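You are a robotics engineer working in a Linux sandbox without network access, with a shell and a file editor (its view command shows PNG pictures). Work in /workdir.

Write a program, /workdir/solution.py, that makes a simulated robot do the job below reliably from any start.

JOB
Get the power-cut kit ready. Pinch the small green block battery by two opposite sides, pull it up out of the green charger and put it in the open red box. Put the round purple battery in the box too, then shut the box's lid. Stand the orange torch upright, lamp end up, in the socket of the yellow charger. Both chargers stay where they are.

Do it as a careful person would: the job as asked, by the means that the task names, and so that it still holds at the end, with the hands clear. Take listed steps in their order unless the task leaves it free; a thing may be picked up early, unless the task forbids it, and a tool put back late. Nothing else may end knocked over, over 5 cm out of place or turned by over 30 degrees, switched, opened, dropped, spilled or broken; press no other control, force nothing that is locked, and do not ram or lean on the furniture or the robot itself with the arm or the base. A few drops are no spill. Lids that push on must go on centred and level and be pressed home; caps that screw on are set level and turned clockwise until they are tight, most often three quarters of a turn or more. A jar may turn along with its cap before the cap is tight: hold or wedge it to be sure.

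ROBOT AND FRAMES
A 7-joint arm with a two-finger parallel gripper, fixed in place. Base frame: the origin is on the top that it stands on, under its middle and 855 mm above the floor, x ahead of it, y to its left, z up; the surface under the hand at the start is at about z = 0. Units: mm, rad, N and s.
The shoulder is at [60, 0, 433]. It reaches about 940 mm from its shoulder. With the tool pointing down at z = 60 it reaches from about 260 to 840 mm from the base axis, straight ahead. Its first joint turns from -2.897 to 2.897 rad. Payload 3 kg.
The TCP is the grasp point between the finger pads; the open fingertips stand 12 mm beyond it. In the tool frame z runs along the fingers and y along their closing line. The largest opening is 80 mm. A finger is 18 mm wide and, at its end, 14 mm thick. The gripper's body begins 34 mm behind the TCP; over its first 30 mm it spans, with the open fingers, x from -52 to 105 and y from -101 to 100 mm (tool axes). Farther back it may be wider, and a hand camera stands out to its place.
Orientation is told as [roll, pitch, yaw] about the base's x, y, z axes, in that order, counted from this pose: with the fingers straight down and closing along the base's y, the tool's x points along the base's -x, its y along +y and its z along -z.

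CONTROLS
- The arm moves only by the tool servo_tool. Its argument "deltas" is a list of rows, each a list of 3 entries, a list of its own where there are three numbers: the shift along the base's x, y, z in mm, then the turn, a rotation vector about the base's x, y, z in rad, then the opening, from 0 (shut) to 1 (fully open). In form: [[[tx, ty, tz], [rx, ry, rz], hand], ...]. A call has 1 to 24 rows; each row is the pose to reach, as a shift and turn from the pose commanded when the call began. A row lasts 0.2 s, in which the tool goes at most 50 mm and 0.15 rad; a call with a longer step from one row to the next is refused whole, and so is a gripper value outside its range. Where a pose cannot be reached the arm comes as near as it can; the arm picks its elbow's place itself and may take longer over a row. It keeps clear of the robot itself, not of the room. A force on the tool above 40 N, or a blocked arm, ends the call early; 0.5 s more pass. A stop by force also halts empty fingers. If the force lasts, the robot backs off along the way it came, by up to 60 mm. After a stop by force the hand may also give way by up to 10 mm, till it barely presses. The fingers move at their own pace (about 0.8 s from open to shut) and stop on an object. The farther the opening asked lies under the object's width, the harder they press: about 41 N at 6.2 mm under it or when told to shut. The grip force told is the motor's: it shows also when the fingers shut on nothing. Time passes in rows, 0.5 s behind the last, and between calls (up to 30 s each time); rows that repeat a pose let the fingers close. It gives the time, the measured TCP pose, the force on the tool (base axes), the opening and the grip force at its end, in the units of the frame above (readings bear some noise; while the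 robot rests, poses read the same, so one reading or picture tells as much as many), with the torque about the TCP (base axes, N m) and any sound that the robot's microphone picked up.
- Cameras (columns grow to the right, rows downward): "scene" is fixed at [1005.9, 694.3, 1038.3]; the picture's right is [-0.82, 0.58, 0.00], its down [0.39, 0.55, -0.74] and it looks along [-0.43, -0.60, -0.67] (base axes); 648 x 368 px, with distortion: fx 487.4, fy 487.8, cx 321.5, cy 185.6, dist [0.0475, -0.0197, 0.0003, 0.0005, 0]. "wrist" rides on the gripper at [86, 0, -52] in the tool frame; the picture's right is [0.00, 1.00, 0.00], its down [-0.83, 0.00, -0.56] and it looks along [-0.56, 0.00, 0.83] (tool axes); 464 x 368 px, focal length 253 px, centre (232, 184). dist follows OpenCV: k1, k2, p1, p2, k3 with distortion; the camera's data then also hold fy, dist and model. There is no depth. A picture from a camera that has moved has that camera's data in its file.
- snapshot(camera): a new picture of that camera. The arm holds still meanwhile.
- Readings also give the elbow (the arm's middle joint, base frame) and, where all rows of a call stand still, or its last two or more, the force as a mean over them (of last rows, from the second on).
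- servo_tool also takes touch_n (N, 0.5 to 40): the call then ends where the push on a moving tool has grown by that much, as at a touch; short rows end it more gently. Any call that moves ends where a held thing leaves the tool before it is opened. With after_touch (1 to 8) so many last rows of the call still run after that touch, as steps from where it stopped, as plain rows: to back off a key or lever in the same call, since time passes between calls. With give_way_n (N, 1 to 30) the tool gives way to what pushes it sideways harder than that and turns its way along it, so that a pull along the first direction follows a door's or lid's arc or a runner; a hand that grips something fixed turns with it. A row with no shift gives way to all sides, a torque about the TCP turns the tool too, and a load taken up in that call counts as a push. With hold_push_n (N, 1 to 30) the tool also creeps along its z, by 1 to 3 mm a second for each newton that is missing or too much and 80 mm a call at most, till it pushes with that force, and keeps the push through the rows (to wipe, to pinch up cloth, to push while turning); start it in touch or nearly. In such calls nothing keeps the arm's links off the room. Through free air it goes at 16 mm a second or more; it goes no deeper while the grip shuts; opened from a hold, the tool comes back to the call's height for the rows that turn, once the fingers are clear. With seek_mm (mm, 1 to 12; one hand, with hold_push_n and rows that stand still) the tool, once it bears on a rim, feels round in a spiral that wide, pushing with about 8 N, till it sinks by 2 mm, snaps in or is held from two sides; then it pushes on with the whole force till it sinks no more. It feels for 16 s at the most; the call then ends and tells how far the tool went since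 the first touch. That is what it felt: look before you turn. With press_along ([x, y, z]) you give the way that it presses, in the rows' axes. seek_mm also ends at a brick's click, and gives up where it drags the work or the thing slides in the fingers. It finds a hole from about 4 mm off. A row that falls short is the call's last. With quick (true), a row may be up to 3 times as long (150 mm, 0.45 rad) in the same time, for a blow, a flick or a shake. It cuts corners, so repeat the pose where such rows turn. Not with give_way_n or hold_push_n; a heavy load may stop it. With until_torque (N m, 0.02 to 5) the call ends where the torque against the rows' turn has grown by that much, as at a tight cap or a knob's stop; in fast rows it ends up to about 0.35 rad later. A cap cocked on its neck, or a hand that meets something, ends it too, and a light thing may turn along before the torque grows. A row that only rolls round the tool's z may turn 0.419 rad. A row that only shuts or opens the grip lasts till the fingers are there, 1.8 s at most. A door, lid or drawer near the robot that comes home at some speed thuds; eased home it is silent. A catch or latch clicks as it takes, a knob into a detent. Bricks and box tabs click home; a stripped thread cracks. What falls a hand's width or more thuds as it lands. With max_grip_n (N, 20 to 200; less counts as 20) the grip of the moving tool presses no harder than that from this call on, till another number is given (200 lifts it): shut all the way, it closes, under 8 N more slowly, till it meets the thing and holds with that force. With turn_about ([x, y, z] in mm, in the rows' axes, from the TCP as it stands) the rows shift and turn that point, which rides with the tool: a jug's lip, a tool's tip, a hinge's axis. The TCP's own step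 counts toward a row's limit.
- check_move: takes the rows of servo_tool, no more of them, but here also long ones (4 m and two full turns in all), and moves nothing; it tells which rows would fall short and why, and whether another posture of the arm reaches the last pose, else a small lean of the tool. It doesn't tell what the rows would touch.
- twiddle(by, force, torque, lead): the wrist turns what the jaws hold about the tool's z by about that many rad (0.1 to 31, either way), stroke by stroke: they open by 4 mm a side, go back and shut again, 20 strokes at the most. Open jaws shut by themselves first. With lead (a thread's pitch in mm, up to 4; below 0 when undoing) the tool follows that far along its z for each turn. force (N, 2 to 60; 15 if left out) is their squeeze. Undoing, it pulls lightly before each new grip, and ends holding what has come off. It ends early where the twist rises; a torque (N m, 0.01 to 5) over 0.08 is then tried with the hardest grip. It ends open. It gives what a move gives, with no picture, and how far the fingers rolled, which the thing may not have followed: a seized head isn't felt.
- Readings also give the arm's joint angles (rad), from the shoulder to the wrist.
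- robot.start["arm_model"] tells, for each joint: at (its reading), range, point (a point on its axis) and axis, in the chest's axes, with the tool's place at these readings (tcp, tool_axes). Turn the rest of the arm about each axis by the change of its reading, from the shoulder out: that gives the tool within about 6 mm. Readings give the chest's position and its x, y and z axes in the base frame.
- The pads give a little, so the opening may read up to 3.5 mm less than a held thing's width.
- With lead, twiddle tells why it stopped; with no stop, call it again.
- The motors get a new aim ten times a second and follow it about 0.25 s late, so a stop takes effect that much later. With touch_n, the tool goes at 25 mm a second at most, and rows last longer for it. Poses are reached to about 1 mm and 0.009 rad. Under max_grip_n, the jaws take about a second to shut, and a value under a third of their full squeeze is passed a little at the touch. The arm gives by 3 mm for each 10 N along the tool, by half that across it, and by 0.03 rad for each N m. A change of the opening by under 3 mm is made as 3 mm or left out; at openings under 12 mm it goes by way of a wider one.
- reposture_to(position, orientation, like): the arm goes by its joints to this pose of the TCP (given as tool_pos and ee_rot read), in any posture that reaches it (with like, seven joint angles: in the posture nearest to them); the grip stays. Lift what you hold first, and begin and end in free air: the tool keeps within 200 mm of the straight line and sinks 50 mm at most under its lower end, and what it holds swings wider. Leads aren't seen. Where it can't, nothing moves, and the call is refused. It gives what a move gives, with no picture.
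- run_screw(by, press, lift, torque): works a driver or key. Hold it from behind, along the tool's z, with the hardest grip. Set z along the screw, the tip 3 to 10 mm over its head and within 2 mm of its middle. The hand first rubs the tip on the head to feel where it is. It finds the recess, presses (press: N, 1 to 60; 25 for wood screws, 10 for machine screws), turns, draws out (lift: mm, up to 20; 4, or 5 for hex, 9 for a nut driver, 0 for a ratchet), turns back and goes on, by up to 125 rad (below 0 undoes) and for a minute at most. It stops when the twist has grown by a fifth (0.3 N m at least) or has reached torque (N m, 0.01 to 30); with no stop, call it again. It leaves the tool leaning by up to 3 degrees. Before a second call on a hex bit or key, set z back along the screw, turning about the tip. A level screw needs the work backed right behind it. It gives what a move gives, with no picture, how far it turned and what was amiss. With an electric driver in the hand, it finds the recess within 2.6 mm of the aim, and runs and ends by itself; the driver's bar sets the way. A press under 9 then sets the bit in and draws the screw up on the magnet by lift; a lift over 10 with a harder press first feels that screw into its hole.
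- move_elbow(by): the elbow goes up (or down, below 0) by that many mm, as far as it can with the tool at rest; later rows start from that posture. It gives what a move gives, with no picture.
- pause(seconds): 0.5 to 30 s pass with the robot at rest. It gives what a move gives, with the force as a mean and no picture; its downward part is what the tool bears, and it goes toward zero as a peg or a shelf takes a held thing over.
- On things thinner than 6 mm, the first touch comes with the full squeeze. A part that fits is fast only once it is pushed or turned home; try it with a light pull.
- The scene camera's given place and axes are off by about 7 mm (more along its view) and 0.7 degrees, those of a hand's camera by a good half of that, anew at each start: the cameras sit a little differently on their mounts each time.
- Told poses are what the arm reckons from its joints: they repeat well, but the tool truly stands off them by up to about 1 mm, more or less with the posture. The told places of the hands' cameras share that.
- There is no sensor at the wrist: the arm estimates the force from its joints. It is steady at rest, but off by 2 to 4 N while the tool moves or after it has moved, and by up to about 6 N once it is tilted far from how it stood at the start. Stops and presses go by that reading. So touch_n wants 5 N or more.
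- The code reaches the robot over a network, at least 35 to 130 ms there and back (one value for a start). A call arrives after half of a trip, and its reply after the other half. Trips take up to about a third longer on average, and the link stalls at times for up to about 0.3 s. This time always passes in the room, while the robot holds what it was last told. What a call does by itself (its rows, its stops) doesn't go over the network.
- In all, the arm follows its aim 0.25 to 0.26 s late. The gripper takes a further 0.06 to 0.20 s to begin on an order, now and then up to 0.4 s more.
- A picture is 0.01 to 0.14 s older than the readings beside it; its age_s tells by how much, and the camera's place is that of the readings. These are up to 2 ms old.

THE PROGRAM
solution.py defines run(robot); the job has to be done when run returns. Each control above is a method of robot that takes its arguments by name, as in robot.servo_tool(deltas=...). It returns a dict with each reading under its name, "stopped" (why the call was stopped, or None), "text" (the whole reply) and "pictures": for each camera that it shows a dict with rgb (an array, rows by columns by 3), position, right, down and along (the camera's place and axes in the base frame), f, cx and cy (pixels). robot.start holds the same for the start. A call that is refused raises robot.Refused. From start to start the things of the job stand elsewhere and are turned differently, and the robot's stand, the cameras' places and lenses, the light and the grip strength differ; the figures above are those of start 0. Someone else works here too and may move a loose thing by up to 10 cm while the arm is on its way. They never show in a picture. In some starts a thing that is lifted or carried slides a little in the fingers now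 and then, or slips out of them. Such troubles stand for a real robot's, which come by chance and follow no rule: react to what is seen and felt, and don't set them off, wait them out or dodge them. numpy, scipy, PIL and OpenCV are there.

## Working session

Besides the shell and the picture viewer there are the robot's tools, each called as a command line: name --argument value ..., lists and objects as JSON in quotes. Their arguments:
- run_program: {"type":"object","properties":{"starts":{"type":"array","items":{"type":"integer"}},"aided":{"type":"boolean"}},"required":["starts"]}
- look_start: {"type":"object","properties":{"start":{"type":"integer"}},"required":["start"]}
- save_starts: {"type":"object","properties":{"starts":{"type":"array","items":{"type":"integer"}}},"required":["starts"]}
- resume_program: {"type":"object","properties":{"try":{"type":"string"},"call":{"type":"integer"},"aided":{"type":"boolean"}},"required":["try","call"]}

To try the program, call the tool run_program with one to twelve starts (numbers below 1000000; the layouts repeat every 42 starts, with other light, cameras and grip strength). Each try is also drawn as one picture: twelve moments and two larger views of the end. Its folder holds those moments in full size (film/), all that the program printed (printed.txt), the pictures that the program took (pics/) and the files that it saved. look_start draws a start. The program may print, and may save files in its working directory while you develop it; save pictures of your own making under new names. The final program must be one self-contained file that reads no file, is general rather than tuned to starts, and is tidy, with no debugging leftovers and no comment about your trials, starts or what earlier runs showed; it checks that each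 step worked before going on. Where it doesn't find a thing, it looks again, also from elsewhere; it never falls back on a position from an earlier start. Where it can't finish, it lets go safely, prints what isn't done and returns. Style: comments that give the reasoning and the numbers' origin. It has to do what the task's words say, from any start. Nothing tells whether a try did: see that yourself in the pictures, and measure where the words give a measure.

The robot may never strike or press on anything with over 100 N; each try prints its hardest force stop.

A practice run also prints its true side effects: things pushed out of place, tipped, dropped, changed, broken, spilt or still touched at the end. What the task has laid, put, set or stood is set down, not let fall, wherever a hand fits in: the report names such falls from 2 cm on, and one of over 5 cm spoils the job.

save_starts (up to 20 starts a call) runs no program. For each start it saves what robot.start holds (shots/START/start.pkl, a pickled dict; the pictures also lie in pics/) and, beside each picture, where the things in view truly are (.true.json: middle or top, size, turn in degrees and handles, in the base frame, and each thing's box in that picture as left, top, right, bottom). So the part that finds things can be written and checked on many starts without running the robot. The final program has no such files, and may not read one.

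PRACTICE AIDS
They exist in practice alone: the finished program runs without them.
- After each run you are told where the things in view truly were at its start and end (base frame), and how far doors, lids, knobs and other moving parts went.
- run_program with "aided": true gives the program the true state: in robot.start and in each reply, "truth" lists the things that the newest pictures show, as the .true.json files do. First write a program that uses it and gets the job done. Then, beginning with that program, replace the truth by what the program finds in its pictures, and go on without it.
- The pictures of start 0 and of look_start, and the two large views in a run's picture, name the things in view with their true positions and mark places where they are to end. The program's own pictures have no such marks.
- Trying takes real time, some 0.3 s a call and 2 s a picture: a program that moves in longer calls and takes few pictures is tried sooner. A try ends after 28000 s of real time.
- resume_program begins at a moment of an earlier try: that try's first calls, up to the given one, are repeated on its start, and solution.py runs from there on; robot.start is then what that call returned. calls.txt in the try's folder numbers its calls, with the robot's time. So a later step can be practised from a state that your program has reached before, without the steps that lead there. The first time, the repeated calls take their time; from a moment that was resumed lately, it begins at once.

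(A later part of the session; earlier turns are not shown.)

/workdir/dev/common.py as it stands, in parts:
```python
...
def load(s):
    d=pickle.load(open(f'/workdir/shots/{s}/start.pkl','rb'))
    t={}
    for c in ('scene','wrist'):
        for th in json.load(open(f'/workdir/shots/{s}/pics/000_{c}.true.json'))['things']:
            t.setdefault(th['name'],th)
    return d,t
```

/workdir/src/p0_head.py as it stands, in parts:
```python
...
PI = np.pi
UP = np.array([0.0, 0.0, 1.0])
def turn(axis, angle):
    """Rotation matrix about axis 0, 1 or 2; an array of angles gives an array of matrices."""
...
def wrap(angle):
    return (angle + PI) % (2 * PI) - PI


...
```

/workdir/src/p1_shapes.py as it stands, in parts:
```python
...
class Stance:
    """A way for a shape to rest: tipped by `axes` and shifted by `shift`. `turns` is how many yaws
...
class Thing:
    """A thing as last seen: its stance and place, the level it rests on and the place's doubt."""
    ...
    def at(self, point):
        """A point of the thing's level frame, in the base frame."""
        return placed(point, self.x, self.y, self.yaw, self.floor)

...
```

```bash
cd /workdir; cat dev/kin.py dev/common.py dev/lib0.py dev/lib1.py; cat dev/layouts.txt; cat solution.py | tail -80
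```

```text
import numpy as np, cv2, pickle, json
from scipy.spatial.transform import Rotation as Rot
def rz(a): c,s=np.cos(a),np.sin(a); return np.array([[c,-s,0],[s,c,0],[0,0,1.]])
def ry(a): c,s=np.cos(a),np.sin(a); return np.array([[c,0,s],[0,1.,0],[-s,0,c]])
OFF=np.array([[60,0,433],[0,0,0],[0,0,0],[82.5,0,316],[-82.5,0,384],[0,0,0],[-88,0,0],[0,0,207.]])
def fk(q):
    R=np.eye(3);p=np.zeros(3);F=[]
    for i in range(7):
        p=p+R@OFF[i]; R=R@(rz if i%2==0 else ry)(q[i]); F.append((p,R))
    F.append((p+R@OFF[7],R)); return F
def proj(c,X):
    X=np.atleast_2d(X)-np.array(c['position']); x=X@np.array(c['right']);y=X@np.array(c['down']);z=X@np.array(c['along'])
    x=x/z;y=y/z
    if 'dist' in c:
        k1,k2,p1,p2,k3=c['dist'];r2=x*x+y*y;g=1+k1*r2+k2*r2*r2+k3*r2**3
        x,y=x*g+2*p1*x*y+p2*(r2+2*x*x),y*g+p1*(r2+2*y*y)+2*p2*x*y
    return np.stack([c['cx']+c['f']*x,c['cy']+c.get('fy',c['f'])*y],1),z
def cap(k,a,b,ra,rb,n): return [(k,*(np.array(a)+(np.array(b)-np.array(a))*t),ra+(rb-ra)*t) for t in np.linspace(0,1,n)]
SP=(cap(2,(0,0,100),(0,0,250),62,62,4)+cap(3,(0,-55,0),(0,55,0),58,58,4)+cap(3,(-60,0,60),(-82,0,160),60,58,3)
 +cap(4,(0,20,-200),(0,80,-130),55,40,3)+cap(4,(0,85,-100),(0,85,-40),38,45,3)+cap(4,(0,0,0),(0,80,0),52,54,3)
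 +cap(5,(-44,0,0),(-88,0,0),52,48,2)+cap(5,(-88,0,-45),(-88,0,70),46,46,4)
 +cap(7,(0,0,-115),(-0,-60,-120),46,28,3))
if __name__=='__main__':
    L=pickle.load(open('/workdir/runs/004_start1/log.pkl','rb'))
    ims=[];q=None
    for r in L:
        if 'joint angles' in r:
            q=r['joint angles'];F=fk(q); 
            print(np.round(F[7][0]-r['tool_pos'],1),np.round(F[3][0]-r['elbow'],1))
        if 'scene' in r.get('pictures',{}):
            c=r['pictures']['scene']; S=2
            im=cv2.resize(c['rgb'][:,:,::-1],None,fx=S,fy=S,interpolation=cv2.INTER_CUBIC)
            for k,x,y,z,rr in SP:
                p,R=F[k]; uv,d=proj(c,p+R@[x,y,z])
                cv2.circle(im,tuple((uv[0]*S).astype(int)),int(rr*c['f']/d[0]*S),(0,200,0),1)
            p,R=F[7]
            for lo,hi in (((-32,-104,-126),(32,100,-34)),((-52,-20,-100),(-20,20,-40)),((70,-16,-80),(105,16,-40))):
                C=np.array([[(lo,hi)[i][0],(lo,hi)[j][1],(lo,hi)[k][2]] for i in(0,1) for j in(0,1) for k in(0,1)])
                uv=(proj(c,p+C@R.T)[0]*S).astype(int)
                for i in range(8):
                    for b in(1,2,4):
                        if not i&b: cv2.line(im,tuple(uv[i]),tuple(uv[i|b]),(255,0,0),1)
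            ims.append(im[:500,350:950])
    cv2.imwrite('/workdir/dev/v.png',np.vstack([np.hstack(ims[:3]),np.hstack(ims[3:6])]))
import pickle, json, numpy as np, cv2, glob, os
def load(s):
    d=pickle.load(open(f'/workdir/shots/{s}/start.pkl','rb'))
    t={}
    for c in ('scene','wrist'):
        for th in json.load(open(f'/workdir/shots/{s}/pics/000_{c}.true.json'))['things']:
            t.setdefault(th['name'],th)
    return d,t
import numpy as np, pickle
from scipy.spatial.transform import Rotation as Rot
R0=np.diag([-1.,1,-1])
def rv(v): return Rot.from_rotvec(v).as_matrix()
def Rz(a): return rv([0,0,a])
def Ry(a): return rv([0,a,0])
def Rx(a): return rv([a,0,0])
class A:
    def __init__(s,robot):
        s.r=robot; s.last=robot.start; s.hand=1.0; s.log=[]
    def pose(s):
        return np.array(s.last['tool_pos']), Rot.from_euler('xyz',s.last['ee_rot']).as_matrix()@R0
    def go(s,p=None,R=None,hand=None,step=40,rstep=0.12,hold=1,**kw):
        p0,Ra=s.pose()
        p=p0 if p is None else np.array(p,float); R=Ra if R is None else R
        if hand is not None: s.hand=hand
        d=p-p0; w=Rot.from_matrix(R@Ra.T).as_rotvec()
        n=int(max(1,np.ceil(np.linalg.norm(d)/step),np.ceil(np.linalg.norm(w)/rstep)))
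        k=0
        while k<n:
            m=min(22,n-k)
            rows=[[(d*(i+1)/n).tolist(),(w*(i+1)/n).tolist(),s.hand] for i in range(m)]
            k+=m
            if k==n: rows+= [rows[-1]]*hold
            s.last=s.r.servo_tool(deltas=rows,**kw)
            if s.last['stopped']: break
        pp,RR=s.pose()
        print('go',np.round(p),'err',np.round(pp-p,1),np.round(Rot.from_matrix(RR@R.T).as_rotvec(),3),'q',s.last['joint angles'],'F',s.last['wrist_force'],'w',s.last['gripper_width'],s.last['grip_force'],s.last['stopped'],list(s.last.get('pictures',{})), [k for k in s.last if k not in s.r.start])
        s.log.append({k:v for k,v in s.last.items()})
        return s.last
    def snap(s,c='wrist'):
        r=s.r.snapshot(camera=c); s.log.append(r); return r
    def look(s,target,dist,yaw,tilt):
        # tilt: pitch of tool about its y, 0.594 makes camera look straight down
        R=Rz(yaw)@Ry(tilt)@R0
        along=R@np.array([-0.5616,0,0.8274])
        p=np.array(target)-dist*along-R@np.array([86,0,-52])
        s.go(p,R); return s.snap()
    def save(s): pickle.dump(s.log,open('log.pkl','wb'))
import numpy as np, pickle
from scipy.spatial.transform import Rotation as Rot
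R0=np.diag([-1.,1,-1])
def rv(v): return Rot.from_rotvec(v).as_matrix()
def Rz(a): return rv([0,0,a])
def Ry(a): return rv([0,a,0])
def Rx(a): return rv([a,0,0])
class A:
    def __init__(s,robot):
        s.r=robot; s.last=robot.start; s.hand=1.0; s.log=[]
    def pose(s):
        return np.array(s.last['tool_pos']), Rot.from_euler('xyz',s.last['ee_rot']).as_matrix()@R0
    def go(s,p=None,R=None,hand=None,step=40,rstep=0.12,hold=1,**kw):
        p0,Ra=s.pose()
        p=p0 if p is None else np.array(p,float); R=Ra if R is None else R
        if hand is not None: s.hand=hand
        d=p-p0; w=Rot.from_matrix(R@Ra.T).as_rotvec()
        n=int(max(1,np.ceil(np.linalg.norm(d)/step),np.ceil(np.linalg.norm(w)/rstep)))
        k=0
        while k<n:
            m=min(22,n-k)
            rows=[[(d*(i+1)/n).tolist(),(w*(i+1)/n).tolist(),s.hand] for i in range(m)]
            k+=m
            if k==n: rows+= [rows[-1]]*hold
            s.last=s.r.servo_tool(deltas=rows,**kw)
            if s.last['stopped']: break
        pp,RR=s.pose()
        print('go',np.round(p),'err',np.round(pp-p,1),np.round(Rot.from_matrix(RR@R.T).as_rotvec(),3),'q',s.last['joint angles'],'F',s.last['wrist_force'],'w',s.last['gripper_width'],s.last['grip_force'],s.last['stopped'],{k:v for k,v in s.last.items() if k not in s.r.start and 'allow' not in k})
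        s.log.append({k:v for k,v in s.last.items()})
        return s.last
    def snap(s,c='wrist'):
        r=s.r.snapshot(camera=c); s.log.append(r); return r
    def look(s,target,dist,yaw,tilt):
        # tilt: pitch of tool about its y, 0.594 makes camera look straight down
        R=Rz(yaw)@Ry(tilt)@R0
        along=R@np.array([-0.5616,0,0.8274])
        p=np.array(target)-dist*along-R@np.array([86,0,-52])
        s.go(p,R); return s.snap()
    def save(s): pickle.dump(s.log,open('log.pkl','wb'))
0 tool [502.6, -87.9, 374.6] [0.0, 0.0, 0.0] cam [1005.9  694.3 1038.3] 487.4 (368, 648, 3) 253.0 (368, 464, 3) False
     charged spare battery centre=[550, -220, 38] size=[26, 17, 49] yaw=180 tilt=0
     lunch box centre=[468, 2, 22] size=[210, 138, 43] yaw=55 tilt=0
     torch battery centre=[698, -68, 16] size=[32, 59, 32] yaw=-61 tilt=0
     second lunch box lid centre=[377, 67, 110] handles=[[375, 68, 181]] axis=[-0.58, -0.82, 0] pivot=[410, 43, 45] now=105
     orange torch centre=[678, -161, 86] size=[52, 52, 172] yaw=-91 tilt=0
     torch charger cradle top=[790, -220, 13] size=[37, 37] yaw=180
     battery charger centre=[550, -203, 17] size=[60, 75, 34] yaw=180 tilt=0
1 tool [485.2, -12.1, 374.5] [0.0, 0.0, 0.0] cam [-56.6 873.5 894.3] 487.4 (368, 648, 3) 253.0 (368, 464, 3) False
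     charged spare battery centre=[550, -170, 38] size=[26, 17, 49] yaw=-180 tilt=0
     lunch box centre=[490, 54, 22] size=[210, 138, 43] yaw=42 tilt=0
     torch battery centre=[769, 32, 16] size=[32, 59, 32] yaw=-58 tilt=0
     second lunch box lid centre=[414, 136, 110] handles=[[413, 138, 181]] axis=[-0.74, -0.68, 0] pivot=[442, 106, 45] now=105
     orange torch centre=[684, 172, 86] size=[52, 52, 172] yaw=149 tilt=0
     torch charger cradle top=[790, -170, 13] size=[37, 37] yaw=-180
2 tool [692.6, -50.7, 340.3] [0.0, 0.0, 0.0] cam [ 30.3 517.  708.4] 486.4 (368, 648, 3) 253.0 (368, 464, 3) False
     charged spare battery centre=[550, -220, 38] size=[26, 17, 49] yaw=-180 tilt=0
     lunch box centre=[479, 37, 22] size=[210, 138, 43] yaw=-46 tilt=0
     torch battery centre=[641, -119, 16] size=[32, 59, 32] yaw=-15 tilt=0
     second lunch box lid centre=[560, 114, 110] handles=[[561, 116, 181]] axis=[-0.69, 0.72, 0] pivot=[530, 86, 45] now=105
     orange torch centre=[739, 30, 86] size=[52, 52, 172] yaw=-76 tilt=0
     torch charger cradle top=[790, -220, 13] size=[37, 37] yaw=-180
     torch charger centre=[790, -203, 17] size=[60, 92, 34] yaw=-180 tilt=0
     battery charger centre=[550, -203, 17] size=[60, 75, 34] yaw=-180 tilt=0
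     torch charger plug centre=[710, -388, 125] size=[36, 40, 43] yaw=-180 tilt=90
     torch charger cord centre=[737, -335, 22] corners=[[790, -250, 8], [790, -250, 8], [705, -374, 25], [712, -377, 81]] top_z=95
3 tool [694.3, -2.8, 340.0] [0.0, 0.0, 0.0] cam [371.3 913.1 957.6] 487.4 (368, 648, 3) 253.0 (368, 464, 3) False
     charged spare battery centre=[600, -170, 38] size=[26, 17, 49] yaw=-180 tilt=0
     lunch box centre=[535, 83, 22] size=[210, 138, 43] yaw=-5 tilt=0
     torch battery centre=[737, 17, 16] size=[32, 59, 32] yaw=89 tilt=0
     second lunch box lid centre=[545, 194, 110] handles=[[546, 196, 181]] axis=[-1, 09, 0] pivot=[542, 154, 45] now=105
     orange torch centre=[915, -42, 86] size=[52, 52, 172] yaw=18 tilt=0
     torch charger cradle top=[840, -170, 13] size=[37, 37] yaw=-180
     battery charger centre=[600, -153, 17] size=[60, 75, 34] yaw=-180 tilt=0
     torch charger centre=[840, -153, 17] size=[60, 92, 34] yaw=-180 tilt=0
     torch charger plug centre=[760, -338, 125] size=[36, 40, 43] yaw=-180 tilt=90
4 tool [694.4, -7.5, 339.5] [0.0, 0.0, 0.0] cam [187.9 621.7 759. ] 487.4 (368, 648, 3) 253.0 (368, 464, 3) False
     charged spare battery centre=[600, -170, 38] size=[26, 17, 49] yaw=-180 tilt=0
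     lunch box centre=[467, 74, 22] size=[210, 138, 43] yaw=26 tilt=0
     torch battery centre=[741, 20, 16] size=[32, 59, 32] yaw=-31 tilt=0
     second lunch box lid centre=[418, 174, 110] handles=[[417, 176, 181]] axis=[-0.9, -0.44, 0] pivot=[436, 138, 45] now=105
     orange torch centre=[666, -47, 86] size=[52, 52, 172] yaw=87 tilt=0
     torch charger cradle top=[840, -170, 13] size=[37, 37] yaw=-180
     battery charger centre=[600, -153, 17] size=[60, 75, 34] yaw=-180 tilt=0
     torch charger centre=[840, -153, 17] size=[60, 92, 34] yaw=-180 tilt=0
     torch charger plug centre=[760, -338, 125] size=[36, 40, 43] yaw=-180 tilt=90
     battery charger plug centre=[520, -338, 125] size=[36, 40, 43] yaw=-180 tilt=90
     torch charger cord centre=[787, -285, 22] corners=[[840, -200, 8], [840, -200, 8], [755, -324, 25], [762, -327, 81]] top_z=95
5 tool [489.9, 265.0, 403.3] [0.0, 0.0, 0.0] cam [ 173.5 1004.9  826.2] 487.4 (368, 648, 3) 253.0 (368, 464, 3) False
     charged spare battery centre=[600, -220, 38] size=[26, 17, 49] yaw=180 tilt=0
     lunch box centre=[524, 34, 22] size=[210, 138, 43] yaw=-71 tilt=0
     torch battery centre=[747, 2, 16] size=[32, 59, 32] yaw=-94 tilt=0
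     second lunch box lid centre=[630, 70, 110] handles=[[632, 71, 181]] axis=[-0.33, 0.95, 0] pivot=[591, 57, 45] now=105
     orange torch centre=[909, 3, 86] size=[52, 52, 172] yaw=168 tilt=0
     torch charger cradle top=[840, -220, 13] size=[37, 37] yaw=180
6 tool [482.0, -53.6, 329.4] [0.0, 0.0, 0.0] cam [ 679.8 1000.7  925.8] 487.4 (368, 648, 3) 253.0 (368, 464, 3) False
     charged spare battery centre=[600, -170, 38] size=[26, 17, 49] yaw=180 tilt=0
     lunch box centre=[451, 30, 22] size=[210, 138, 43] yaw=80 tilt=0
     torch battery centre=[681, -130, 16] size=[32, 59, 32] yaw=-69 tilt=0
     second lunch box lid centre=[341, 49, 110] handles=[[339, 49, 181]] axis=[-0.17, -0.99, 0] pivot=[381, 42, 45] now=105
     orange torch centre=[741, -44, 86] size=[52, 52, 172] yaw=-82 tilt=0
     torch charger cradle top=[840, -170, 13] size=[37, 37] yaw=180
7 tool [688.7, -88.1, 340.0] [0.002, -0.002, 0.0] cam [ 491.9 1169.9 1254.2] 487.4 (368, 648, 3) 253.0 (368, 464, 3) False
     charged spare battery centre=[550, -220, 38] size=[26, 17, 49] yaw=-180 tilt=0
     lunch box centre=[432, -28, 22] size=[210, 138, 43] yaw=-31 tilt=0
     torch battery centre=[593, -43, 16] size=[32, 59, 32] yaw=-3 tilt=0
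     second lunch box lid centre=[490, 68, 110] handles=[[491, 70, 181]] axis=[-0.86, 0.52, 0] pivot=[469, 33, 45] now=105
     orange torch centre=[792, -45, 86] size=[52, 52, 172] yaw=-1 tilt=0
     torch charger cradle top=[790, -220, 13] size=[37, 37] yaw=-180
     torch charger centre=[790, -203, 17] size=[60, 92, 34] yaw=-180 tilt=0
     torch charger plug centre=[710, -388, 125] size=[36, 40, 43] yaw=-180 tilt=90
     battery charger centre=[550, -203, 17] size=[60, 75, 34] yaw=-180 tilt=0
8 tool [442.5, 40.2, 375.0] [0.0, 0.002, -0.002] cam [1007.6  901.8  808.8] 487.4 (368, 648, 3) 253.0 (368, 464, 3) False
     charged spare battery centre=[550, -220, 38] size=[26, 17, 49] yaw=180 tilt=0
     lunch box centre=[462, 39, 22] size=[210, 138, 43] yaw=-70 tilt=0
     torch battery centre=[614, -36, 16] size=[32, 59, 32] yaw=-44 tilt=0
     second lunch box lid centre=[567, 77, 110] handles=[[569, 78, 181]] axis=[-0.34, 0.94, 0] pivot=[529, 63, 45] now=105
     orange torch centre=[809, 69, 86] size=[52, 52, 172] yaw=11 tilt=0
     torch charger cradle top=[790, -220, 13] size=[37, 37] yaw=180
9 tool [644.6, -188.8, 319.6] [0.0, 0.0, 0.002] cam [-234.1 1053.9 1194.4] 487.4 (368, 648, 3) 253.0 (368, 464, 3) False
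     charged spare battery centre=[550, -220, 38] size=[26, 17, 49] yaw=180 tilt=0
     lunch box centre=[434, 41, 22] size=[210, 138, 43] yaw=13 tilt=0
     torch battery centre=[634, -142, 16] size=[32, 59, 32] yaw=42 tilt=0
     second lunch box lid centre=[409, 150, 110] handles=[[409, 152, 181]] axis=[-0.97, -0.22, 0] pivot=[418, 110, 45] now=105
     orange torch centre=[597, 1, 86] size=[52, 52, 172] yaw=-82 tilt=0
     torch charger cradle top=[790, -220, 13] size=[37, 37] yaw=180
     torch charger plug centre=[710, -388, 125] size=[36, 40, 43] yaw=180 tilt=90
     battery charger centre=[550, -203, 17] size=[60, 75, 34] yaw=180 tilt=0
     battery charger plug centre=[470, -388, 125] size=[36, 40, 43] yaw=180 tilt=90
10 tool [378.4, 271.2, 367.8] [0.0, 0.0, -0.002] cam [1097.4  320.2  759.8] 487.4 (368, 648, 3) 253.0 (368, 464, 3) False
     charged spare battery centre=[500, -220, 38] size=[26, 17, 49] yaw=180 tilt=0
     lunch box centre=[360, -12, 22] size=[210, 138, 43] yaw=-19 tilt=0
     torch battery centre=[609, -36, 16] size=[32, 59, 32] yaw=-71 tilt=0
     second lunch box lid centre=[397, 94, 110] handles=[[397, 95, 181]] axis=[-0.94, 0.33, 0] pivot=[383, 55, 45] now=105
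     orange torch centre=[665, -187, 86] size=[52, 52, 172] yaw=179 tilt=0
< truncated lines 226-380 >
...ot=[587, -24, 45] now=105
     orange torch centre=[827, -48, 86] size=[52, 52, 172] yaw=114 tilt=0
     torch charger cradle top=[840, -220, 13] size=[37, 37] yaw=-180
     battery charger centre=[600, -203, 17] size=[60, 75, 34] yaw=-180 tilt=0
     torch charger centre=[840, -203, 17] size=[60, 92, 34] yaw=-180 tilt=0
     torch charger plug centre=[760, -388, 125] size=[36, 40, 43] yaw=-180 tilt=90
32 tool [479.3, -8.6, 355.3] [0.0, 0.002, 0.002] cam [ 136.9  897.1 1024.9] 487.4 (368, 648, 3) 253.0 (368, 464, 3) False
     charged spare battery centre=[500, -220, 38] size=[26, 17, 49] yaw=180 tilt=0
     lunch box centre=[352, 47, 22] size=[210, 138, 43] yaw=-78 tilt=0
     torch battery centre=[588, -125, 16] size=[32, 59, 32] yaw=-178 tilt=0
     second lunch box lid centre=[461, 70, 110] handles=[[463, 71, 181]] axis=[-0.21, 0.98, 0] pivot=[421, 62, 45] now=105
     orange torch centre=[697, 65, 86] size=[52, 52, 172] yaw=59 tilt=0
     torch charger cradle top=[740, -220, 13] size=[37, 37] yaw=180
     battery charger centre=[500, -203, 17] size=[60, 75, 34] yaw=180 tilt=0
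33 tool [688.9, -84.1, 339.8] [0.0, 0.0, 0.0] cam [ 106.3  666.9 1157.9] 487.4 (368, 648, 3) 253.0 (368, 464, 3) False
     charged spare battery centre=[500, -220, 38] size=[26, 17, 49] yaw=-180 tilt=0
     lunch box centre=[434, 40, 22] size=[210, 138, 43] yaw=-134 tilt=0
     torch battery centre=[721, -112, 16] size=[32, 59, 32] yaw=123 tilt=0
     second lunch box lid centre=[514, -38, 110] handles=[[515, -39, 181]] axis=[0.7, 0.72, 0] pivot=[485, -10, 45] now=105
     orange torch centre=[634, -181, 86] size=[52, 52, 172] yaw=-128 tilt=0
     torch charger cradle top=[740, -220, 13] size=[37, 37] yaw=-180
     torch charger centre=[740, -203, 17] size=[60, 92, 34] yaw=-180 tilt=0
     torch charger plug centre=[660, -388, 125] size=[36, 40, 43] yaw=-180 tilt=90
     battery charger centre=[500, -203, 17] size=[60, 75, 34] yaw=-180 tilt=0
     torch charger cord centre=[687, -335, 22] corners=[[740, -250, 8], [740, -250, 8], [655, -374, 25], [662, -377, 81]] top_z=95
34 tool [456.9, 49.2, 384.4] [0.0, 0.0, -0.002] cam [796.7 598.5 655.5] 487.4 (368, 648, 3) 253.0 (368, 464, 3) False
     charged spare battery centre=[550, -220, 38] size=[26, 17, 49] yaw=180 tilt=0
     lunch box centre=[469, -5, 22] size=[210, 138, 43] yaw=-25 tilt=0
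     torch battery centre=[768, -88, 16] size=[32, 59, 32] yaw=-64 tilt=0
     second lunch box lid centre=[516, 96, 110] handles=[[517, 98, 181]] axis=[-0.91, 0.42, 0] pivot=[499, 59, 45] now=105
     orange torch centre=[826, 71, 86] size=[52, 52, 172] yaw=58 tilt=0
     torch charger cradle top=[790, -220, 13] size=[37, 37] yaw=180
35 tool [154.1, 504.5, 340.3] [0.002, -0.002, 0.002] cam [-357.2  789.3  916.7] 487.4 (368, 648, 3) 253.0 (368, 464, 3) False
     charged spare battery centre=[220, 550, 38] size=[26, 17, 49] yaw=-90 tilt=0
     lunch box centre=[50, 404, 22] size=[210, 138, 43] yaw=176 tilt=0
     torch battery centre=[141, 687, 16] size=[32, 59, 32] yaw=-102 tilt=0
     second lunch box lid centre=[42, 292, 110] handles=[[41, 291, 181]] axis=[1, -07, 0] pivot=[45, 333, 45] now=105
     orange torch centre=[7, 615, 86] size=[52, 52, 172] yaw=-112 tilt=0
     torch charger cradle top=[220, 790, 13] size=[37, 37] yaw=-90
     battery charger plug centre=[388, 470, 125] size=[36, 40, 43] yaw=-90 tilt=90
     battery charger centre=[203, 550, 17] size=[60, 75, 34] yaw=-90 tilt=0
     battery charger cord centre=[332, 498, 22] corners=[[241, 550, 8], [241, 550, 8], [374, 465, 23], [377, 472, 81]] top_z=95
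     torch charger plug centre=[388, 710, 125] size=[36, 40, 43] yaw=-90 tilt=90
36 tool [476.0, 94.0, 329.9] [0.0, 0.0, 0.0] cam [1256.    60.3  636.9] 421.0 (368, 648, 3) 253.0 (368, 464, 3) False
     charged spare battery centre=[550, -220, 38] size=[26, 17, 49] yaw=180 tilt=0
     lunch box centre=[459, 74, 22] size=[210, 138, 43] yaw=165 tilt=0
     torch battery centre=[696, -165, 16] size=[32, 59, 32] yaw=-109 tilt=0
     second lunch box lid centre=[431, -34, 110] handles=[[430, -36, 181]] axis=[0.97, -0.25, 0] pivot=[441, 5, 45] now=105
     orange torch centre=[727, 113, 86] size=[52, 52, 172] yaw=14 tilt=0
     torch charger cradle top=[790, -220, 13] size=[37, 37] yaw=180
     battery charger centre=[550, -203, 17] size=[60, 75, 34] yaw=180 tilt=0
37 tool [433.9, 217.3, 356.4] [0.0, 0.0, -0.002] cam [1416.2 -261.  1006.9] 487.4 (368, 648, 3) 253.0 (368, 464, 3) False
     charged spare battery centre=[550, -220, 38] size=[26, 17, 49] yaw=180 tilt=0
     lunch box centre=[495, 26, 22] size=[210, 138, 43] yaw=-12 tilt=0
     torch battery centre=[676, -99, 16] size=[32, 59, 32] yaw=-26 tilt=0
     second lunch box lid centre=[518, 135, 110] handles=[[519, 137, 181]] axis=[-0.98, 0.21, 0] pivot=[510, 95, 45] now=105
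     orange torch centre=[576, -104, 86] size=[52, 52, 172] yaw=-88 tilt=0
     torch charger cradle top=[790, -220, 13] size=[37, 37] yaw=180
38 tool [516.7, -60.9, 363.4] [0.0, 0.0, 0.0] cam [1653.4  390.6 1243.4] 487.4 (368, 648, 3) 253.0 (368, 464, 3) False
     charged spare battery centre=[550, -220, 38] size=[26, 17, 49] yaw=180 tilt=0
     lunch box centre=[434, -15, 22] size=[210, 138, 43] yaw=-111 tilt=0
     torch battery centre=[588, -80, 16] size=[32, 59, 32] yaw=78 tilt=0
     second lunch box lid centre=[538, -55, 110] handles=[[540, -56, 181]] axis=[0.36, 0.93, 0] pivot=[500, -41, 45] now=105
     orange torch centre=[629, 71, 86] size=[52, 52, 172] yaw=-122 tilt=0
     torch charger cradle top=[790, -220, 13] size=[37, 37] yaw=180
39 tool [434.5, 215.9, 379.2] [0.0, 0.0, 0.0] cam [892.3 325.7 943.3] 487.4 (368, 648, 3) 253.0 (368, 464, 3) False
     charged spare battery centre=[550, -220, 38] size=[26, 17, 49] yaw=180 tilt=0
     lunch box centre=[434, 65, 22] size=[210, 138, 43] yaw=156 tilt=0
     torch battery centre=[572, -79, 16] size=[32, 59, 32] yaw=-111 tilt=0
     second lunch box lid centre=[388, -37, 110] handles=[[387, -39, 181]] axis=[0.91, -0.41, 0] pivot=[405, 0, 45] now=105
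     orange torch centre=[658, -187, 86] size=[52, 52, 172] yaw=-39 tilt=0
     torch charger cradle top=[790, -220, 13] size=[37, 37] yaw=180
40 tool [429.6, 355.5, 349.9] [0.0, 0.0, 0.0] cam [1594.2  113.5  852.1] 487.4 (368, 648, 3) 253.0 (368, 464, 3) False
     charged spare battery centre=[550, -220, 38] size=[26, 17, 49] yaw=180 tilt=0
     lunch box centre=[402, 27, 22] size=[210, 138, 43] yaw=15 tilt=0
     torch battery centre=[717, -108, 16] size=[32, 59, 32] yaw=-7 tilt=0
     second lunch box lid centre=[373, 135, 110] handles=[[373, 137, 181]] axis=[-0.97, -0.26, 0] pivot=[384, 96, 45] now=105
     orange torch centre=[752, 11, 86] size=[52, 52, 172] yaw=14 tilt=0
     torch charger cradle top=[790, -220, 13] size=[37, 37] yaw=180
41 tool [484.0, 30.1, 415.6] [0.0, 0.0, 0.0] cam [ 228.5 1195.8 1290.7] 487.4 (368, 648, 3) 253.0 (368, 464, 3) False
     charged spare battery centre=[550, -170, 38] size=[26, 17, 49] yaw=180 tilt=0
     lunch box centre=[481, 118, 22] size=[210, 138, 43] yaw=-23 tilt=0
     torch battery centre=[686, -40, 16] size=[32, 59, 32] yaw=71 tilt=0
     second lunch box lid centre=[524, 221, 110] handles=[[525, 223, 181]] axis=[-0.92, 0.38, 0] pivot=[508, 183, 45] now=105
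     orange torch centre=[658, 169, 86] size=[52, 52, 172] yaw=-140 tilt=0
     torch charger cradle top=[790, -170, 13] size=[37, 37] yaw=180
42 tool [687.9, -89.8, 339.4] [0.0, 0.0, 0.0] cam [988.1 515.9 648.3] 487.4 (368, 648, 3) 253.0 (368, 464, 3) False
     charged spare battery centre=[550, -220, 38] size=[26, 17, 49] yaw=-180 tilt=0
     lunch box centre=[468, 2, 22] size=[210, 138, 43] yaw=55 tilt=0
     torch battery centre=[698, -68, 16] size=[32, 59, 32] yaw=-61 tilt=0
     second lunch box lid centre=[377, 67, 110] handles=[[375, 68, 181]] axis=[-0.58, -0.82, 0] pivot=[410, 43, 45] now=105
     orange torch centre=[678, -161, 86] size=[52, 52, 172] yaw=-91 tilt=0
     torch charger cradle top=[790, -220, 13] size=[37, 37] yaw=-180
     torch charger centre=[790, -203, 17] size=[60, 92, 34] yaw=-180 tilt=0
     torch charger plug centre=[710, -388, 125] size=[36, 40, 43] yaw=-180 tilt=90
     battery charger centre=[550, -203, 17] size=[60, 75, 34] yaw=-180 tilt=0
     torch charger cord centre=[737, -335, 22] corners=[[790, -250, 8], [790, -250, 8], [705, -374, 25], [712, -377, 81]] top_z=95
     battery charger plug centre=[470, -388, 125] size=[36, 40, 43] yaw=-180 tilt=90
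     battery charger cord centre=[498, -332, 22] corners=[[550, -241, 8], [550, -241, 8], [465, -374, 23], [472, -377, 81]] top_z=95
43 tool [694.0, 11.8, 339.0] [0.0, 0.002, 0.002] cam [ 87.8 466.8 848.9] 487.4 (368, 648, 3) 253.0 (368, 464, 3) False
     charged spare battery centre=[550, -170, 38] size=[26, 17, 49] yaw=-180 tilt=0
     lunch box centre=[490, 54, 22] size=[210, 138, 43] yaw=42 tilt=0
     torch battery centre=[769, 32, 16] size=[32, 59, 32] yaw=-58 tilt=0
     second lunch box lid centre=[414, 136, 110] handles=[[413, 138, 181]] axis=[-0.74, -0.68, 0] pivot=[442, 106, 45] now=105
     orange torch centre=[684, 172, 86] size=[52, 52, 172] yaw=149 tilt=0
     torch charger cradle top=[790, -170, 13] size=[37, 37] yaw=-180
     torch charger centre=[790, -153, 17] size=[60, 92, 34] yaw=-180 tilt=0
     battery charger centre=[550, -153, 17] size=[60, 75, 34] yaw=-180 tilt=0
     torch charger plug centre=[710, -338, 125] size=[36, 40, 43] yaw=-180 tilt=90
     torch charger cord centre=[737, -285, 22] corners=[[790, -200, 8], [790, -200, 8], [705, -324, 25], [712, -327, 81]] top_z=95
44 tool [692.3, -50.9, 339.7] [0.0, 0.0, 0.0] cam [507.1 949.2 940.4] 487.4 (368, 648, 3) 253.0 (368, 464, 3) False
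     charged spare battery centre=[550, -220, 38] size=[26, 17, 49] yaw=-180 tilt=0
     lunch box centre=[479, 37, 22] size=[210, 138, 43] yaw=-46 tilt=0
     torch battery centre=[641, -119, 16] size=[32, 59, 32] yaw=-15 tilt=0
     second lunch box lid centre=[560, 114, 110] handles=[[561, 116, 181]] axis=[-0.69, 0.72, 0] pivot=[530, 86, 45] now=105
     orange torch centre=[739, 30, 86] size=[52, 52, 172] yaw=-76 tilt=0
     torch charger cradle top=[790, -220, 13] size=[37, 37] yaw=-180
     torch charger centre=[790, -203, 17] size=[60, 92, 34] yaw=-180 tilt=0
     battery charger centre=[550, -203, 17] size=[60, 75, 34] yaw=-180 tilt=0
     torch charger plug centre=[710, -388, 125] size=[36, 40, 43] yaw=-180 tilt=90
45 tool [694.5, -1.9, 339.8] [0.0, 0.0, 0.0] cam [607.3 635.4 782.4] 487.4 (368, 648, 3) 253.0 (368, 464, 3) False
     charged spare battery centre=[600, -170, 38] size=[26, 17, 49] yaw=-180 tilt=0
     lunch box centre=[535, 83, 22] size=[210, 138, 43] yaw=-5 tilt=0
     torch battery centre=[737, 17, 16] size=[32, 59, 32] yaw=89 tilt=0
     second lunch box lid centre=[545, 194, 110] handles=[[546, 196, 181]] axis=[-1, 09, 0] pivot=[542, 154, 45] now=105
     orange torch centre=[915, -42, 86] size=[52, 52, 172] yaw=18 tilt=0
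     torch charger cradle top=[840, -170, 13] size=[37, 37] yaw=-180
     battery charger centre=[600, -153, 17] size=[60, 75, 34] yaw=-180 tilt=0
     torch charger centre=[840, -153, 17] size=[60, 92, 34] yaw=-180 tilt=0
     battery charger plug centre=[520, -338, 125] size=[36, 40, 43] yaw=-180 tilt=90
     torch charger cord centre=[787, -285, 22] corners=[[840, -200, 8], [840, -200, 8], [755, -324, 25], [762, -327, 81]] top_z=95
     battery charger cord centre=[548, -282, 22] corners=[[600, -191, 8], [600, -191, 8], [515, -324, 23], [522, -327, 81]] top_z=95
import numpy as np, pickle
from scipy.spatial.transform import Rotation as Rot
R0=np.diag([-1.,1,-1])
def rv(v): return Rot.from_rotvec(v).as_matrix()
def Rz(a): return rv([0,0,a])
def Ry(a): return rv([0,a,0])
def Rx(a): return rv([a,0,0])
class A:
    def __init__(s,robot):
        s.r=robot; s.last=robot.start; s.hand=1.0; s.log=[]
    def pose(s):
        return np.array(s.last['tool_pos']), Rot.from_euler('xyz',s.last['ee_rot']).as_matrix()@R0
    def go(s,p=None,R=None,hand=None,step=40,rstep=0.12,hold=1,**kw):
        p0,Ra=s.pose()
        p=p0 if p is None else np.array(p,float); R=Ra if R is None else R
        if hand is not None: s.hand=hand
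        d=p-p0; w=Rot.from_matrix(R@Ra.T).as_rotvec()
        n=int(max(1,np.ceil(np.linalg.norm(d)/step),np.ceil(np.linalg.norm(w)/rstep)))
        k=0
        while k<n:
            m=min(22,n-k)
            rows=[[(d*(i+1)/n).tolist(),(w*(i+1)/n).tolist(),s.hand] for i in range(m)]
            k+=m
            if k==n: rows+= [rows[-1]]*hold
            s.last=s.r.servo_tool(deltas=rows,**kw)
            if s.last['stopped']: break
        pp,RR=s.pose()
        print('go',np.round(p),'err',np.round(pp-p,1),np.round(Rot.from_matrix(RR@R.T).as_rotvec(),3),'q',s.last['joint angles'],'F',s.last['wrist_force'],'w',s.last['gripper_width'],s.last['grip_force'],s.last['stopped'],{k:v for k,v in s.last.items() if k not in s.r.start and 'allow' not in k})
        s.log.append({k:v for k,v in s.last.items()})
        return s.last
    def snap(s,c='wrist'):
        r=s.r.snapshot(camera=c); s.log.append(r); return r
    def look(s,target,dist,yaw,tilt):
        # tilt: pitch of tool about its y, 0.594 makes camera look straight down
        R=Rz(yaw)@Ry(tilt)@R0
        along=R@np.array([-0.5616,0,0.8274])
        p=np.array(target)-dist*along-R@np.array([86,0,-52])
        s.go(p,R); return s.snap()
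    def save(s): pickle.dump(s.log,open('log.pkl','wb'))
def O(y,p): return Rz(y)@Ry(p)@R0
def tr(a,*names):
    a.snap()
    for t in a.last['truth']:
        if any(n in t['name'] for n in names): print('   T',t['name'],t.get('centre'),t.get('yaw'),t.get('tilt'),t.get('now'))
def run(robot):
    a=A(robot); a.hand=0
    yaw=np.radians(42); c=np.array([501,44,0.]); ex=np.array([np.cos(yaw),np.sin(yaw),0]); ey=np.array([-np.sin(yaw),np.cos(yaw),0])
    Z=np.array([0,0,1.])
    p=c-ey*52
    a.go(p+Z*110); a.snap()
    a.go(p+Z*70,step=3,touch_n=5); tr(a,'lid'); print(a.last['text'])
    for i in range(7):
        a.go(a.pose()[0]-Z*(2+i*0.7),step=2,hold=2); tr(a,'lid'); print(a.last['tool_pos'])
        if a.last['wrist_force'][2]>25: break
    a.go(p+Z*150); tr(a,'lid')
    t=np.array([684,172,0.])
    R=O(0.3,-0.4)
    zt=R[:,2]
    a.go([560,130,260],R,hand=1); tr(a,'orange')
    a.go(t+Z*163-zt*70,R); tr(a,'orange')
    a.go(t+Z*163,R,step=15); tr(a,'orange')
    a.go(hand=0,hold=6); tr(a,'orange')
    a.go(t+Z*178,R,step=10); tr(a,'orange')
    a.go(t+Z*215,R,step=15); tr(a,'orange')
    R=O(-1.1,-0.4)
    a.go([740,0,215],R); tr(a,'orange')
    a.go([790,-170,215],R); tr(a,'orange'); a.snap('scene')
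    a.go([790,-170,201],R,step=8); tr(a,'orange')
    a.go([790,-170,165],R,step=3,touch_n=6); tr(a,'orange'); print(a.last['tool_pos'])
    a.go(hand=1,hold=6); tr(a,'orange')
    a.go(a.pose()[0]-R[:,2]*80,step=20); tr(a,'orange'); a.snap('scene')
    a.save()
```

View /workdir/start0/pics/000_scene.png

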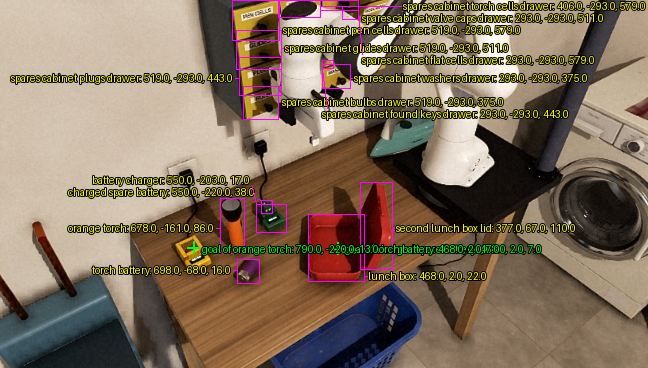

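View /workdir/start0/pics/000_wrist.png

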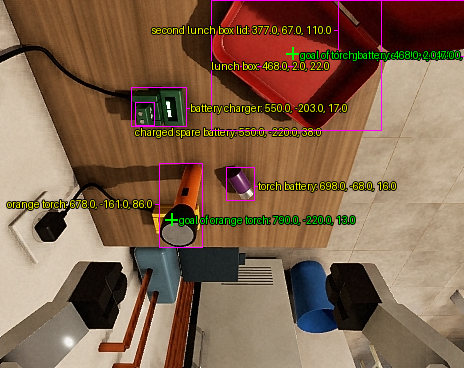

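```bash
cd /workdir; cat > src/p3_arm.py <<'EOF'

# --------------------------------------------------------------------------------------- arm

# From each joint to the next, the last to the TCP, as robot.start["arm_model"] gives them with all
# joints at zero. The joints turn about z and y by turns.
LINKS = np.array([(60, 0, 433), (0, 0, 0), (0, 0, 0), (82.5, 0, 316), (-82.5, 0, 384), (0, 0, 0),
                  (-88, 0, 0), (0, 0, 207)])
# The joints' ranges less 0.1 rad. The elbow also stays 0.3 rad short of its full stretch at 0.47.
JOINTS_LOW = np.array([-2.76, -1.62, -2.76, 0.77, -2.76, -0.47, -3.54])
JOINTS_HIGH = np.array([2.76, 1.62, 2.76, 2.93, 2.76, 3.02, 1.97])
CAMERA = np.array([86.0, 0.0, -52.0])  # in the tool's frame
CAMERA_TILT = 0.594                    # the pitch at which the camera looks straight down
FULL_OPENING = 80.0


def beads(link, first, last, count):
    """Balls (link, x, y, z, radius) in a row."""
    return [(link, *ball) for ball in np.linspace(first, last, count)]


# Balls that enclose the arm, fitted to its outline in the scene camera. Link 7 is the hand.
ARM_BALLS = np.array(
    beads(2, (0, 0, 150, 66), (0, 0, 250, 66), 3) + beads(3, (0, -55, 0, 62), (0, 55, 0, 62), 3)
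    + beads(3, (-60, 0, 60, 64), (-82, 0, 160, 62), 3)
    + beads(4, (0, 20, -200, 59), (0, 80, -130, 44), 3)
    + beads(4, (0, 85, -100, 42), (0, 85, -40, 49), 3) + beads(4, (0, 0, 0, 57), (0, 80, 0, 58), 3)
    + beads(5, (-44, 0, 0, 55), (-88, 0, 0, 52), 2)
    + beads(5, (-88, 0, -60, 49), (-88, 0, 70, 49), 5)
    + beads(7, (0, 0, -115, 46), (0, -60, -120, 28), 3)
    + beads(7, (0, -74, -92, 34), (0, 70, -92, 34), 6)
    + beads(7, (0, -86, -54, 21), (0, 82, -54, 21), 9)
    + beads(7, (-34, 0, -60, 23), (-34, 0, -82, 23), 2)
    + beads(7, (93, 0, -60, 24), (40, 0, -105, 20), 3))
FINGER_BALLS = np.array([(0, 7, 3, 11), (0, 9, -10, 13), (0, 13, -25, 16)], float)


def tool_axes(poses):
    return (turn(2, poses[..., 5]) @ turn(1, poses[..., 4]) @ turn(0, poses[..., 3])) * [-1, 1, -1]


def pose_at(position, pitch, yaw):
    """A pose, with the yaw taken within the span that the last joint allows at this bearing."""
    middle = np.arctan2(position[1], position[0] - LINKS[0, 0]) + PI / 4
    return np.array([*position, 0.0, pitch, middle + wrap(yaw - middle)])


def shifted(pose, shift):
    return pose + np.append(shift, [0, 0, 0])


def effort(change):
    """The length of a move, with a turn counted as on a lever of 300 mm."""
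    return np.maximum(np.linalg.norm(change[..., :3], axis=-1),
                      300 * np.linalg.norm(change[..., 3:], axis=-1))


def link_frames(joints):
    """Origins and axes of the seven links and the tool, for an array of postures."""
    origins, frames = [], []
    origin, axes = 0.0, np.broadcast_to(np.eye(3), joints.shape[:-1] + (3, 3))
    for k, link in enumerate(LINKS):
        origin = origin + axes @ link
        if k < 7:
            axes = axes @ turn(2 - k % 2, joints[..., k])
        origins.append(origin)
        frames.append(axes)
    return np.stack(origins, -2), np.stack(frames, -3)


def trace(joints, paths, step):
    """The postures that the arm passes on paths of straight legs, and which of them it can take.
    The controller moves the joints as little as it can, and so does this."""
    postures, misses = [], []
    for start, end in zip(paths.swapaxes(0, 1), paths.swapaxes(0, 1)[1:]):
        count = int(effort(end - start).max() / step) + 1
        for share in np.arange(1, count + 1) / count:
            poses = start + share * (end - start)
            wanted = tool_axes(poses)
            for _ in range(2):
                origins, axes = link_frames(joints)
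                spins = np.stack([axes[:, k, :, 2 - k % 2] for k in range(7)], 1)
                levers = np.cross(spins, origins[:, 7:] - origins[:, :7]) / 300
                slopes = np.concatenate([levers, spins], 2)
                miss = np.c_[(poses[:, :3] - origins[:, 7]) / 300,
                             np.cross(axes[:, 7], wanted, axis=1).sum(2) / 2]
                weights = np.linalg.solve(slopes.swapaxes(1, 2) @ slopes + 1e-4 * np.eye(6),
                                          miss[..., None])
                joints = joints + np.clip((slopes @ weights)[..., 0], -0.4, 0.4)
            postures.append(joints)
            misses.append(np.abs(miss).max(1))
    postures = np.stack(postures, 1)
    return postures, np.stack(misses, 1) < 0.03


def gaps(solid, centres, radii):
    """How much more than its margin each ball keeps from a solid."""
    beyond = np.abs((centres - solid.centre) @ solid.axes) - solid.half

    def corner(a, b):
        return np.hypot(np.maximum(a, 0), np.maximum(b, 0)) + np.minimum(np.maximum(a, b), 0)

    return (corner(corner(beyond[..., 0], beyond[..., 1]) - solid.radius, beyond[..., 2])
            - radii - solid.margin)


class Setback(Exception):
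    """Something did not go as planned, and the step has to take stock and go on from there."""


class Load:
    """A thing in the hand: its name, its pose in the tool's frame and the width it was taken at."""

    def __init__(self, name, thing, pose, width):
        self.name, self.shape, self.width = name, thing.shape, width
        axes = tool_axes(pose)
        self.axes, self.origin = axes.T @ thing.axes, (thing.origin - pose[:3]) @ axes

    def thing(self, pose):
        axes = tool_axes(pose)
        return Thing(Stance("held", self.shape, 0, axes @ self.axes, pose[:3] + axes @ self.origin),
                     0, 0, 0)

    def balls(self):
        return [(*(self.origin + z * self.axes[:, 2]), radius) for z, radius in self.shape.balls]


class Arm:
    """The robot's state as last read, and the moves that change it."""

    def __init__(self, robot):
        self.robot, self.pose, self.load = robot, np.zeros(6), None
        self.read(robot.start)
        self.opening = self.width

    def read(self, reply):
        angles = self.pose[3:] + wrap(np.array(reply["ee_rot"]) - self.pose[3:])
        self.pose = np.append(reply["tool_pos"], angles)
        self.joints = np.array(reply["joint angles"], float)
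        self.width, self.force = reply["gripper_width"], np.array(reply["wrist_force"], float)
        self.reply = reply

    def send(self, poses, **guards):
        """One call through the poses. Tells whether it ended at a touch that was asked for."""
        turns = Rotation.from_matrix(tool_axes(poses) @ tool_axes(self.pose).T).as_rotvec()
        rows = [[(pose[:3] - self.pose[:3]).tolist(), by.tolist(), self.opening / FULL_OPENING]
                for pose, by in zip(poses, turns)]
        try:
            self.read(self.robot.servo_tool(deltas=rows, **guards))
        except self.robot.Refused as refusal:
            raise Setback(f"a move was refused: {refusal}") from None
        stop = self.reply["stopped"] or ""
        if self.load and ("left the tool" in stop or self.width < self.load.width / 2):
            name, self.load = self.load.name, None
            raise Setback(f"the {name} has slipped out of the fingers")
        touched = "as much as was asked" in stop
        if stop and not touched:
            raise Setback(stop)
        return touched

    def go(self, target, stride=None, **guards):
        """Straight to a pose by `stride` mm a row, easing in and out; slower with a load, so that
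        it falls nearly straight if it slips. Tells whether it ended at a touch."""
        stride = stride or (18 if self.load else 36)
        for left in range(int(effort(target - self.pose) / stride / 21) + 1, 0, -1):
            change = (target - self.pose) / left
            count = min(int(effort(change) / stride) + 3, 24)
            speeds = np.minimum(np.minimum(np.arange(count), np.arange(count)[::-1]) + 1, 3)
            if self.send(self.pose + np.outer(np.cumsum(speeds) / speeds.sum(), change), **guards):
                return True
        return False

    def feel(self, target, force=7.0):
        """Slowly toward a pose until something is touched. The force reading wanders by up to 4 N,
        so 7 N is about the least that tells a touch."""
        return self.go(target, 4, touch_n=force)

    def set_fingers(self, opening):
        self.opening = float(np.clip(opening, 0, FULL_OPENING))
        if self.opening:
            self.load = None
        self.send(np.array([self.pose] * 2))


class Planner:
    """Chooses among ways to do something, and finds a free route to where that way begins.

    A way is a short path of poses. On it the fingers and the load may touch the solids named in
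    `touching`, and the hand works closer to things than on a route, where 8 mm more are kept."""

    def __init__(self, arm, solids, touching=(), opening=None):
        self.arm, self.solids, self.touching = arm, solids, touching
        half = max(arm.width, opening or 0) / 2
        loose = [(7, x, side * (half + y), z, radius)
                 for side in (-1, 1) for x, y, z, radius in FINGER_BALLS]
        loose += [(7, *ball) for ball in arm.load.balls()] if arm.load else []
        self.balls = np.vstack([ARM_BALLS, loose])
        self.random = np.random.default_rng(0)
        # Where the arm already stands closer than it should, it only must not come closer still.
        centres = self.centres(arm.joints)
        self.credit = [np.maximum(10 - gaps(solid, centres, self.balls[:, 4]), 0)
                       for solid in solids]

    def centres(self, joints):
        origins, axes = link_frames(joints)
        links = self.balls[:, 0].astype(int)
        return origins[..., links, :] + (axes[..., links, :, :] @ self.balls[:, 1:4, None])[..., 0]

    def room(self, joints, working):
        """The least gap to any solid, for each posture."""
        centres = self.centres(joints)
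        flat = centres.reshape(-1, len(self.balls), 3)
        low, high = flat.min(0), flat.max(0)
        least = np.full(joints.shape[:-1], 100.0)
        for solid, credit in zip(self.solids, self.credit):
            span = np.linalg.norm(high - low, axis=1) / 2
            near = gaps(solid, (low + high) / 2, self.balls[:, 4] + span) < 40
            if working and solid.name in self.touching:
                near[len(ARM_BALLS):] = False
            if near.any():
                gap = gaps(solid, centres[..., near, :], self.balls[near, 4])
                least = np.minimum(least, (gap if working else gap + credit[near] - 8).min(-1))
        return least

    def cost(self, joints, paths, working):
        """Postures at the paths' ends, and a cost for tight places and joints near their limits
        that is infinite where the arm cannot go."""
        postures, reached = trace(joints, paths, 12 if working else 24)
        leeway = np.minimum(postures - np.minimum(JOINTS_LOW, self.arm.joints - 0.02),
                            np.maximum(JOINTS_HIGH, self.arm.joints + 0.02) - postures).min(-1)
        room = self.room(postures, working)
        strain = np.maximum(1 - room / 25, 0) ** 2 + np.maximum(1 - leeway / 0.3, 0) ** 2
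        free = (reached & (room >= 0) & (leeway >= 0)).all(1)
        return postures[:, -1], np.where(free, strain.max(1) + strain.mean(1), np.inf)

    def routes(self, goal, spread):
        """Paths of three legs to a goal: straight, up and over, and by random detours."""
        start = self.arm.pose
        routes = [[start, start, goal, goal]]
        for lift in (0, 25, 50, 90, 140, 200):
            level = max(start[2], goal[2]) + lift
            above = [shifted(pose, (level - pose[2]) * UP) for pose in (start, goal)]
            routes += [[start, *above, goal], [start, above[0], goal, goal],
                       [start, start, above[1], goal]]
        while len(routes) < 60:
            vias = []
            for share, twist in np.sort(self.random.uniform(-0.4, 1.4, (2, 2)).clip(0, 1), 0):
                via = start + (goal - start) * np.repeat([share, twist], 3)
                offset = spread * self.random.normal(size=3)
                via[:3] += offset[0], offset[1], abs(offset[2]) * self.random.choice([-0.4, 0.3, 1])
                vias.append(via)
            routes.append([start, *vias, goal])
        return np.array(routes)

    def choose(self, ways, costs):
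        """The index of the best way that the arm can get to and follow, and the route there."""
        arm, ways = self.arm, np.array(ways)
        if not len(ways):
            raise Setback("there is no room for the hand")
        paths = np.concatenate([ways[:, :1], ways], 1)
        straight = np.stack([np.tile(arm.pose, (len(ways), 1)), ways[:, 0]], 1)
        arrived = trace(np.tile(arm.joints, (len(ways), 1)), straight, 40)[0][:, -1]
        costs = costs + self.cost(arrived, paths, True)[1] + effort(ways[:, 0] - arm.pose) / 1000
        order = [k for k in np.argsort(costs) if np.isfinite(costs[k])]
        for spread, k in itertools.product((60, 130), order[:6]):
            routes = self.routes(ways[k, 0], spread)
            arrived, cost = self.cost(np.tile(arm.joints, (len(routes), 1)), routes, False)
            cost += self.cost(arrived, np.tile(paths[k], (len(routes), 1, 1)), True)[1]
            legs = effort(np.diff(routes, axis=1))
            cost += (legs + 40 * (legs > 0)).sum(1) / 500
            if arm.load:  # carried low, so that it does not fall far if it slips
                cost += (legs * (routes[:, 1:, 2] + routes[:, :-1, 2]) / 2).sum(1) / 30000
            if np.isfinite(cost.min()):
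                best = cost.argmin()
                return k, routes[best, 1:][legs[best] > 0]
        raise Setback("the arm finds no free way")
EOF
cat > build.sh <<'EOF'
#!/bin/sh
# dev only: concatenates the parts; "./build.sh dev" appends the practice hooks
cd /workdir
cat src/p0_head.py src/p1_shapes.py src/p2_vision.py src/p3_arm.py src/p4_world.py src/p5_job.py > dev/prog.py
if [ "$1" = dev ]; then cat dev/prog.py dev/hooks.py $2 > solution.py; elif [ "$1" = final ]; then cp dev/prog.py solution.py; fi
EOF
chmod +x build.sh
cd dev; python - <<'EOF'
from common import *
for s in (0,1,5,35):
    d,t=load(s); print(d['chest position'],[k for k in d]); 
print(d['arm_model'])
ch=np.array([load(s)[0]['chest position'] for s in range(46)]);print(ch.min(0),ch.max(0))
EOF
```

```text
[0.1, 0.1, 433.0] ['stopped', 'text', 'clock', 'tool_pos', 'ee_rot', 'wrist_force', 'torque', 'gripper_width', 'grip_force', 'joint angles', 'elbow', 'chest position', 'chest axes', 'pictures', 'arm_model']
[-0.0, -0.2, 432.7] ['stopped', 'text', 'clock', 'tool_pos', 'ee_rot', 'wrist_force', 'torque', 'gripper_width', 'grip_force', 'joint angles', 'elbow', 'chest position', 'chest axes', 'pictures', 'arm_model']
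[-0.1, -0.1, 433.0] ['stopped', 'text', 'clock', 'tool_pos', 'ee_rot', 'wrist_force', 'torque', 'gripper_width', 'grip_force', 'joint angles', 'elbow', 'chest position', 'chest axes', 'pictures', 'arm_model']
[-0.1, -0.1, 432.9] ['stopped', 'text', 'clock', 'tool_pos', 'ee_rot', 'wrist_force', 'torque', 'gripper_width', 'grip_force', 'joint angles', 'elbow', 'chest position', 'chest axes', 'pictures', 'arm_model']
{'at': [1.29399, 0.01484, 0.09268, 2.30314, -0.00297, 0.82257, 1.38649], 'range': [[-2.86234, 2.86234], [-1.72788, 1.72788], [-2.86234, 2.86234], [0.10472, 3.03687], [-2.86234, 2.86234], [-0.57596, 3.12414], [-3.64774, 2.07694]], 'point': [[60.0, 0.0, 0.0], [60.0, 0.0, 0.0], [61.3, 4.5, 316.0], [76.4, 85.6, 314.8], [137.9, 417.7, 114.4], [137.9, 417.7, 114.4], [153.9, 504.4, 7.5]], 'axis': [[0.0, 0.0, 1.0], [-0.962, 0.2732, 0.0], [0.004, 0.0142, 0.9999], [-0.9831, 0.183, 0.0014], [0.1333, 0.7214, -0.6795], [-0.9835, 0.1811, -0.0007], [0.0009, 0.001, -1.0]], 'slides': [False, False, False, False, False, False, False], 'tcp': [154.0, 504.5, -92.5], 'tool_axes': [[-1.0, -0.0022, -0.0009], [-0.0022, 1.0, 0.001], [0.0009, 0.001, -1.0]]}
[-2.000e-01 -2.000e-01  4.327e+02] [2.000e-01 2.000e-01 4.331e+02]
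```

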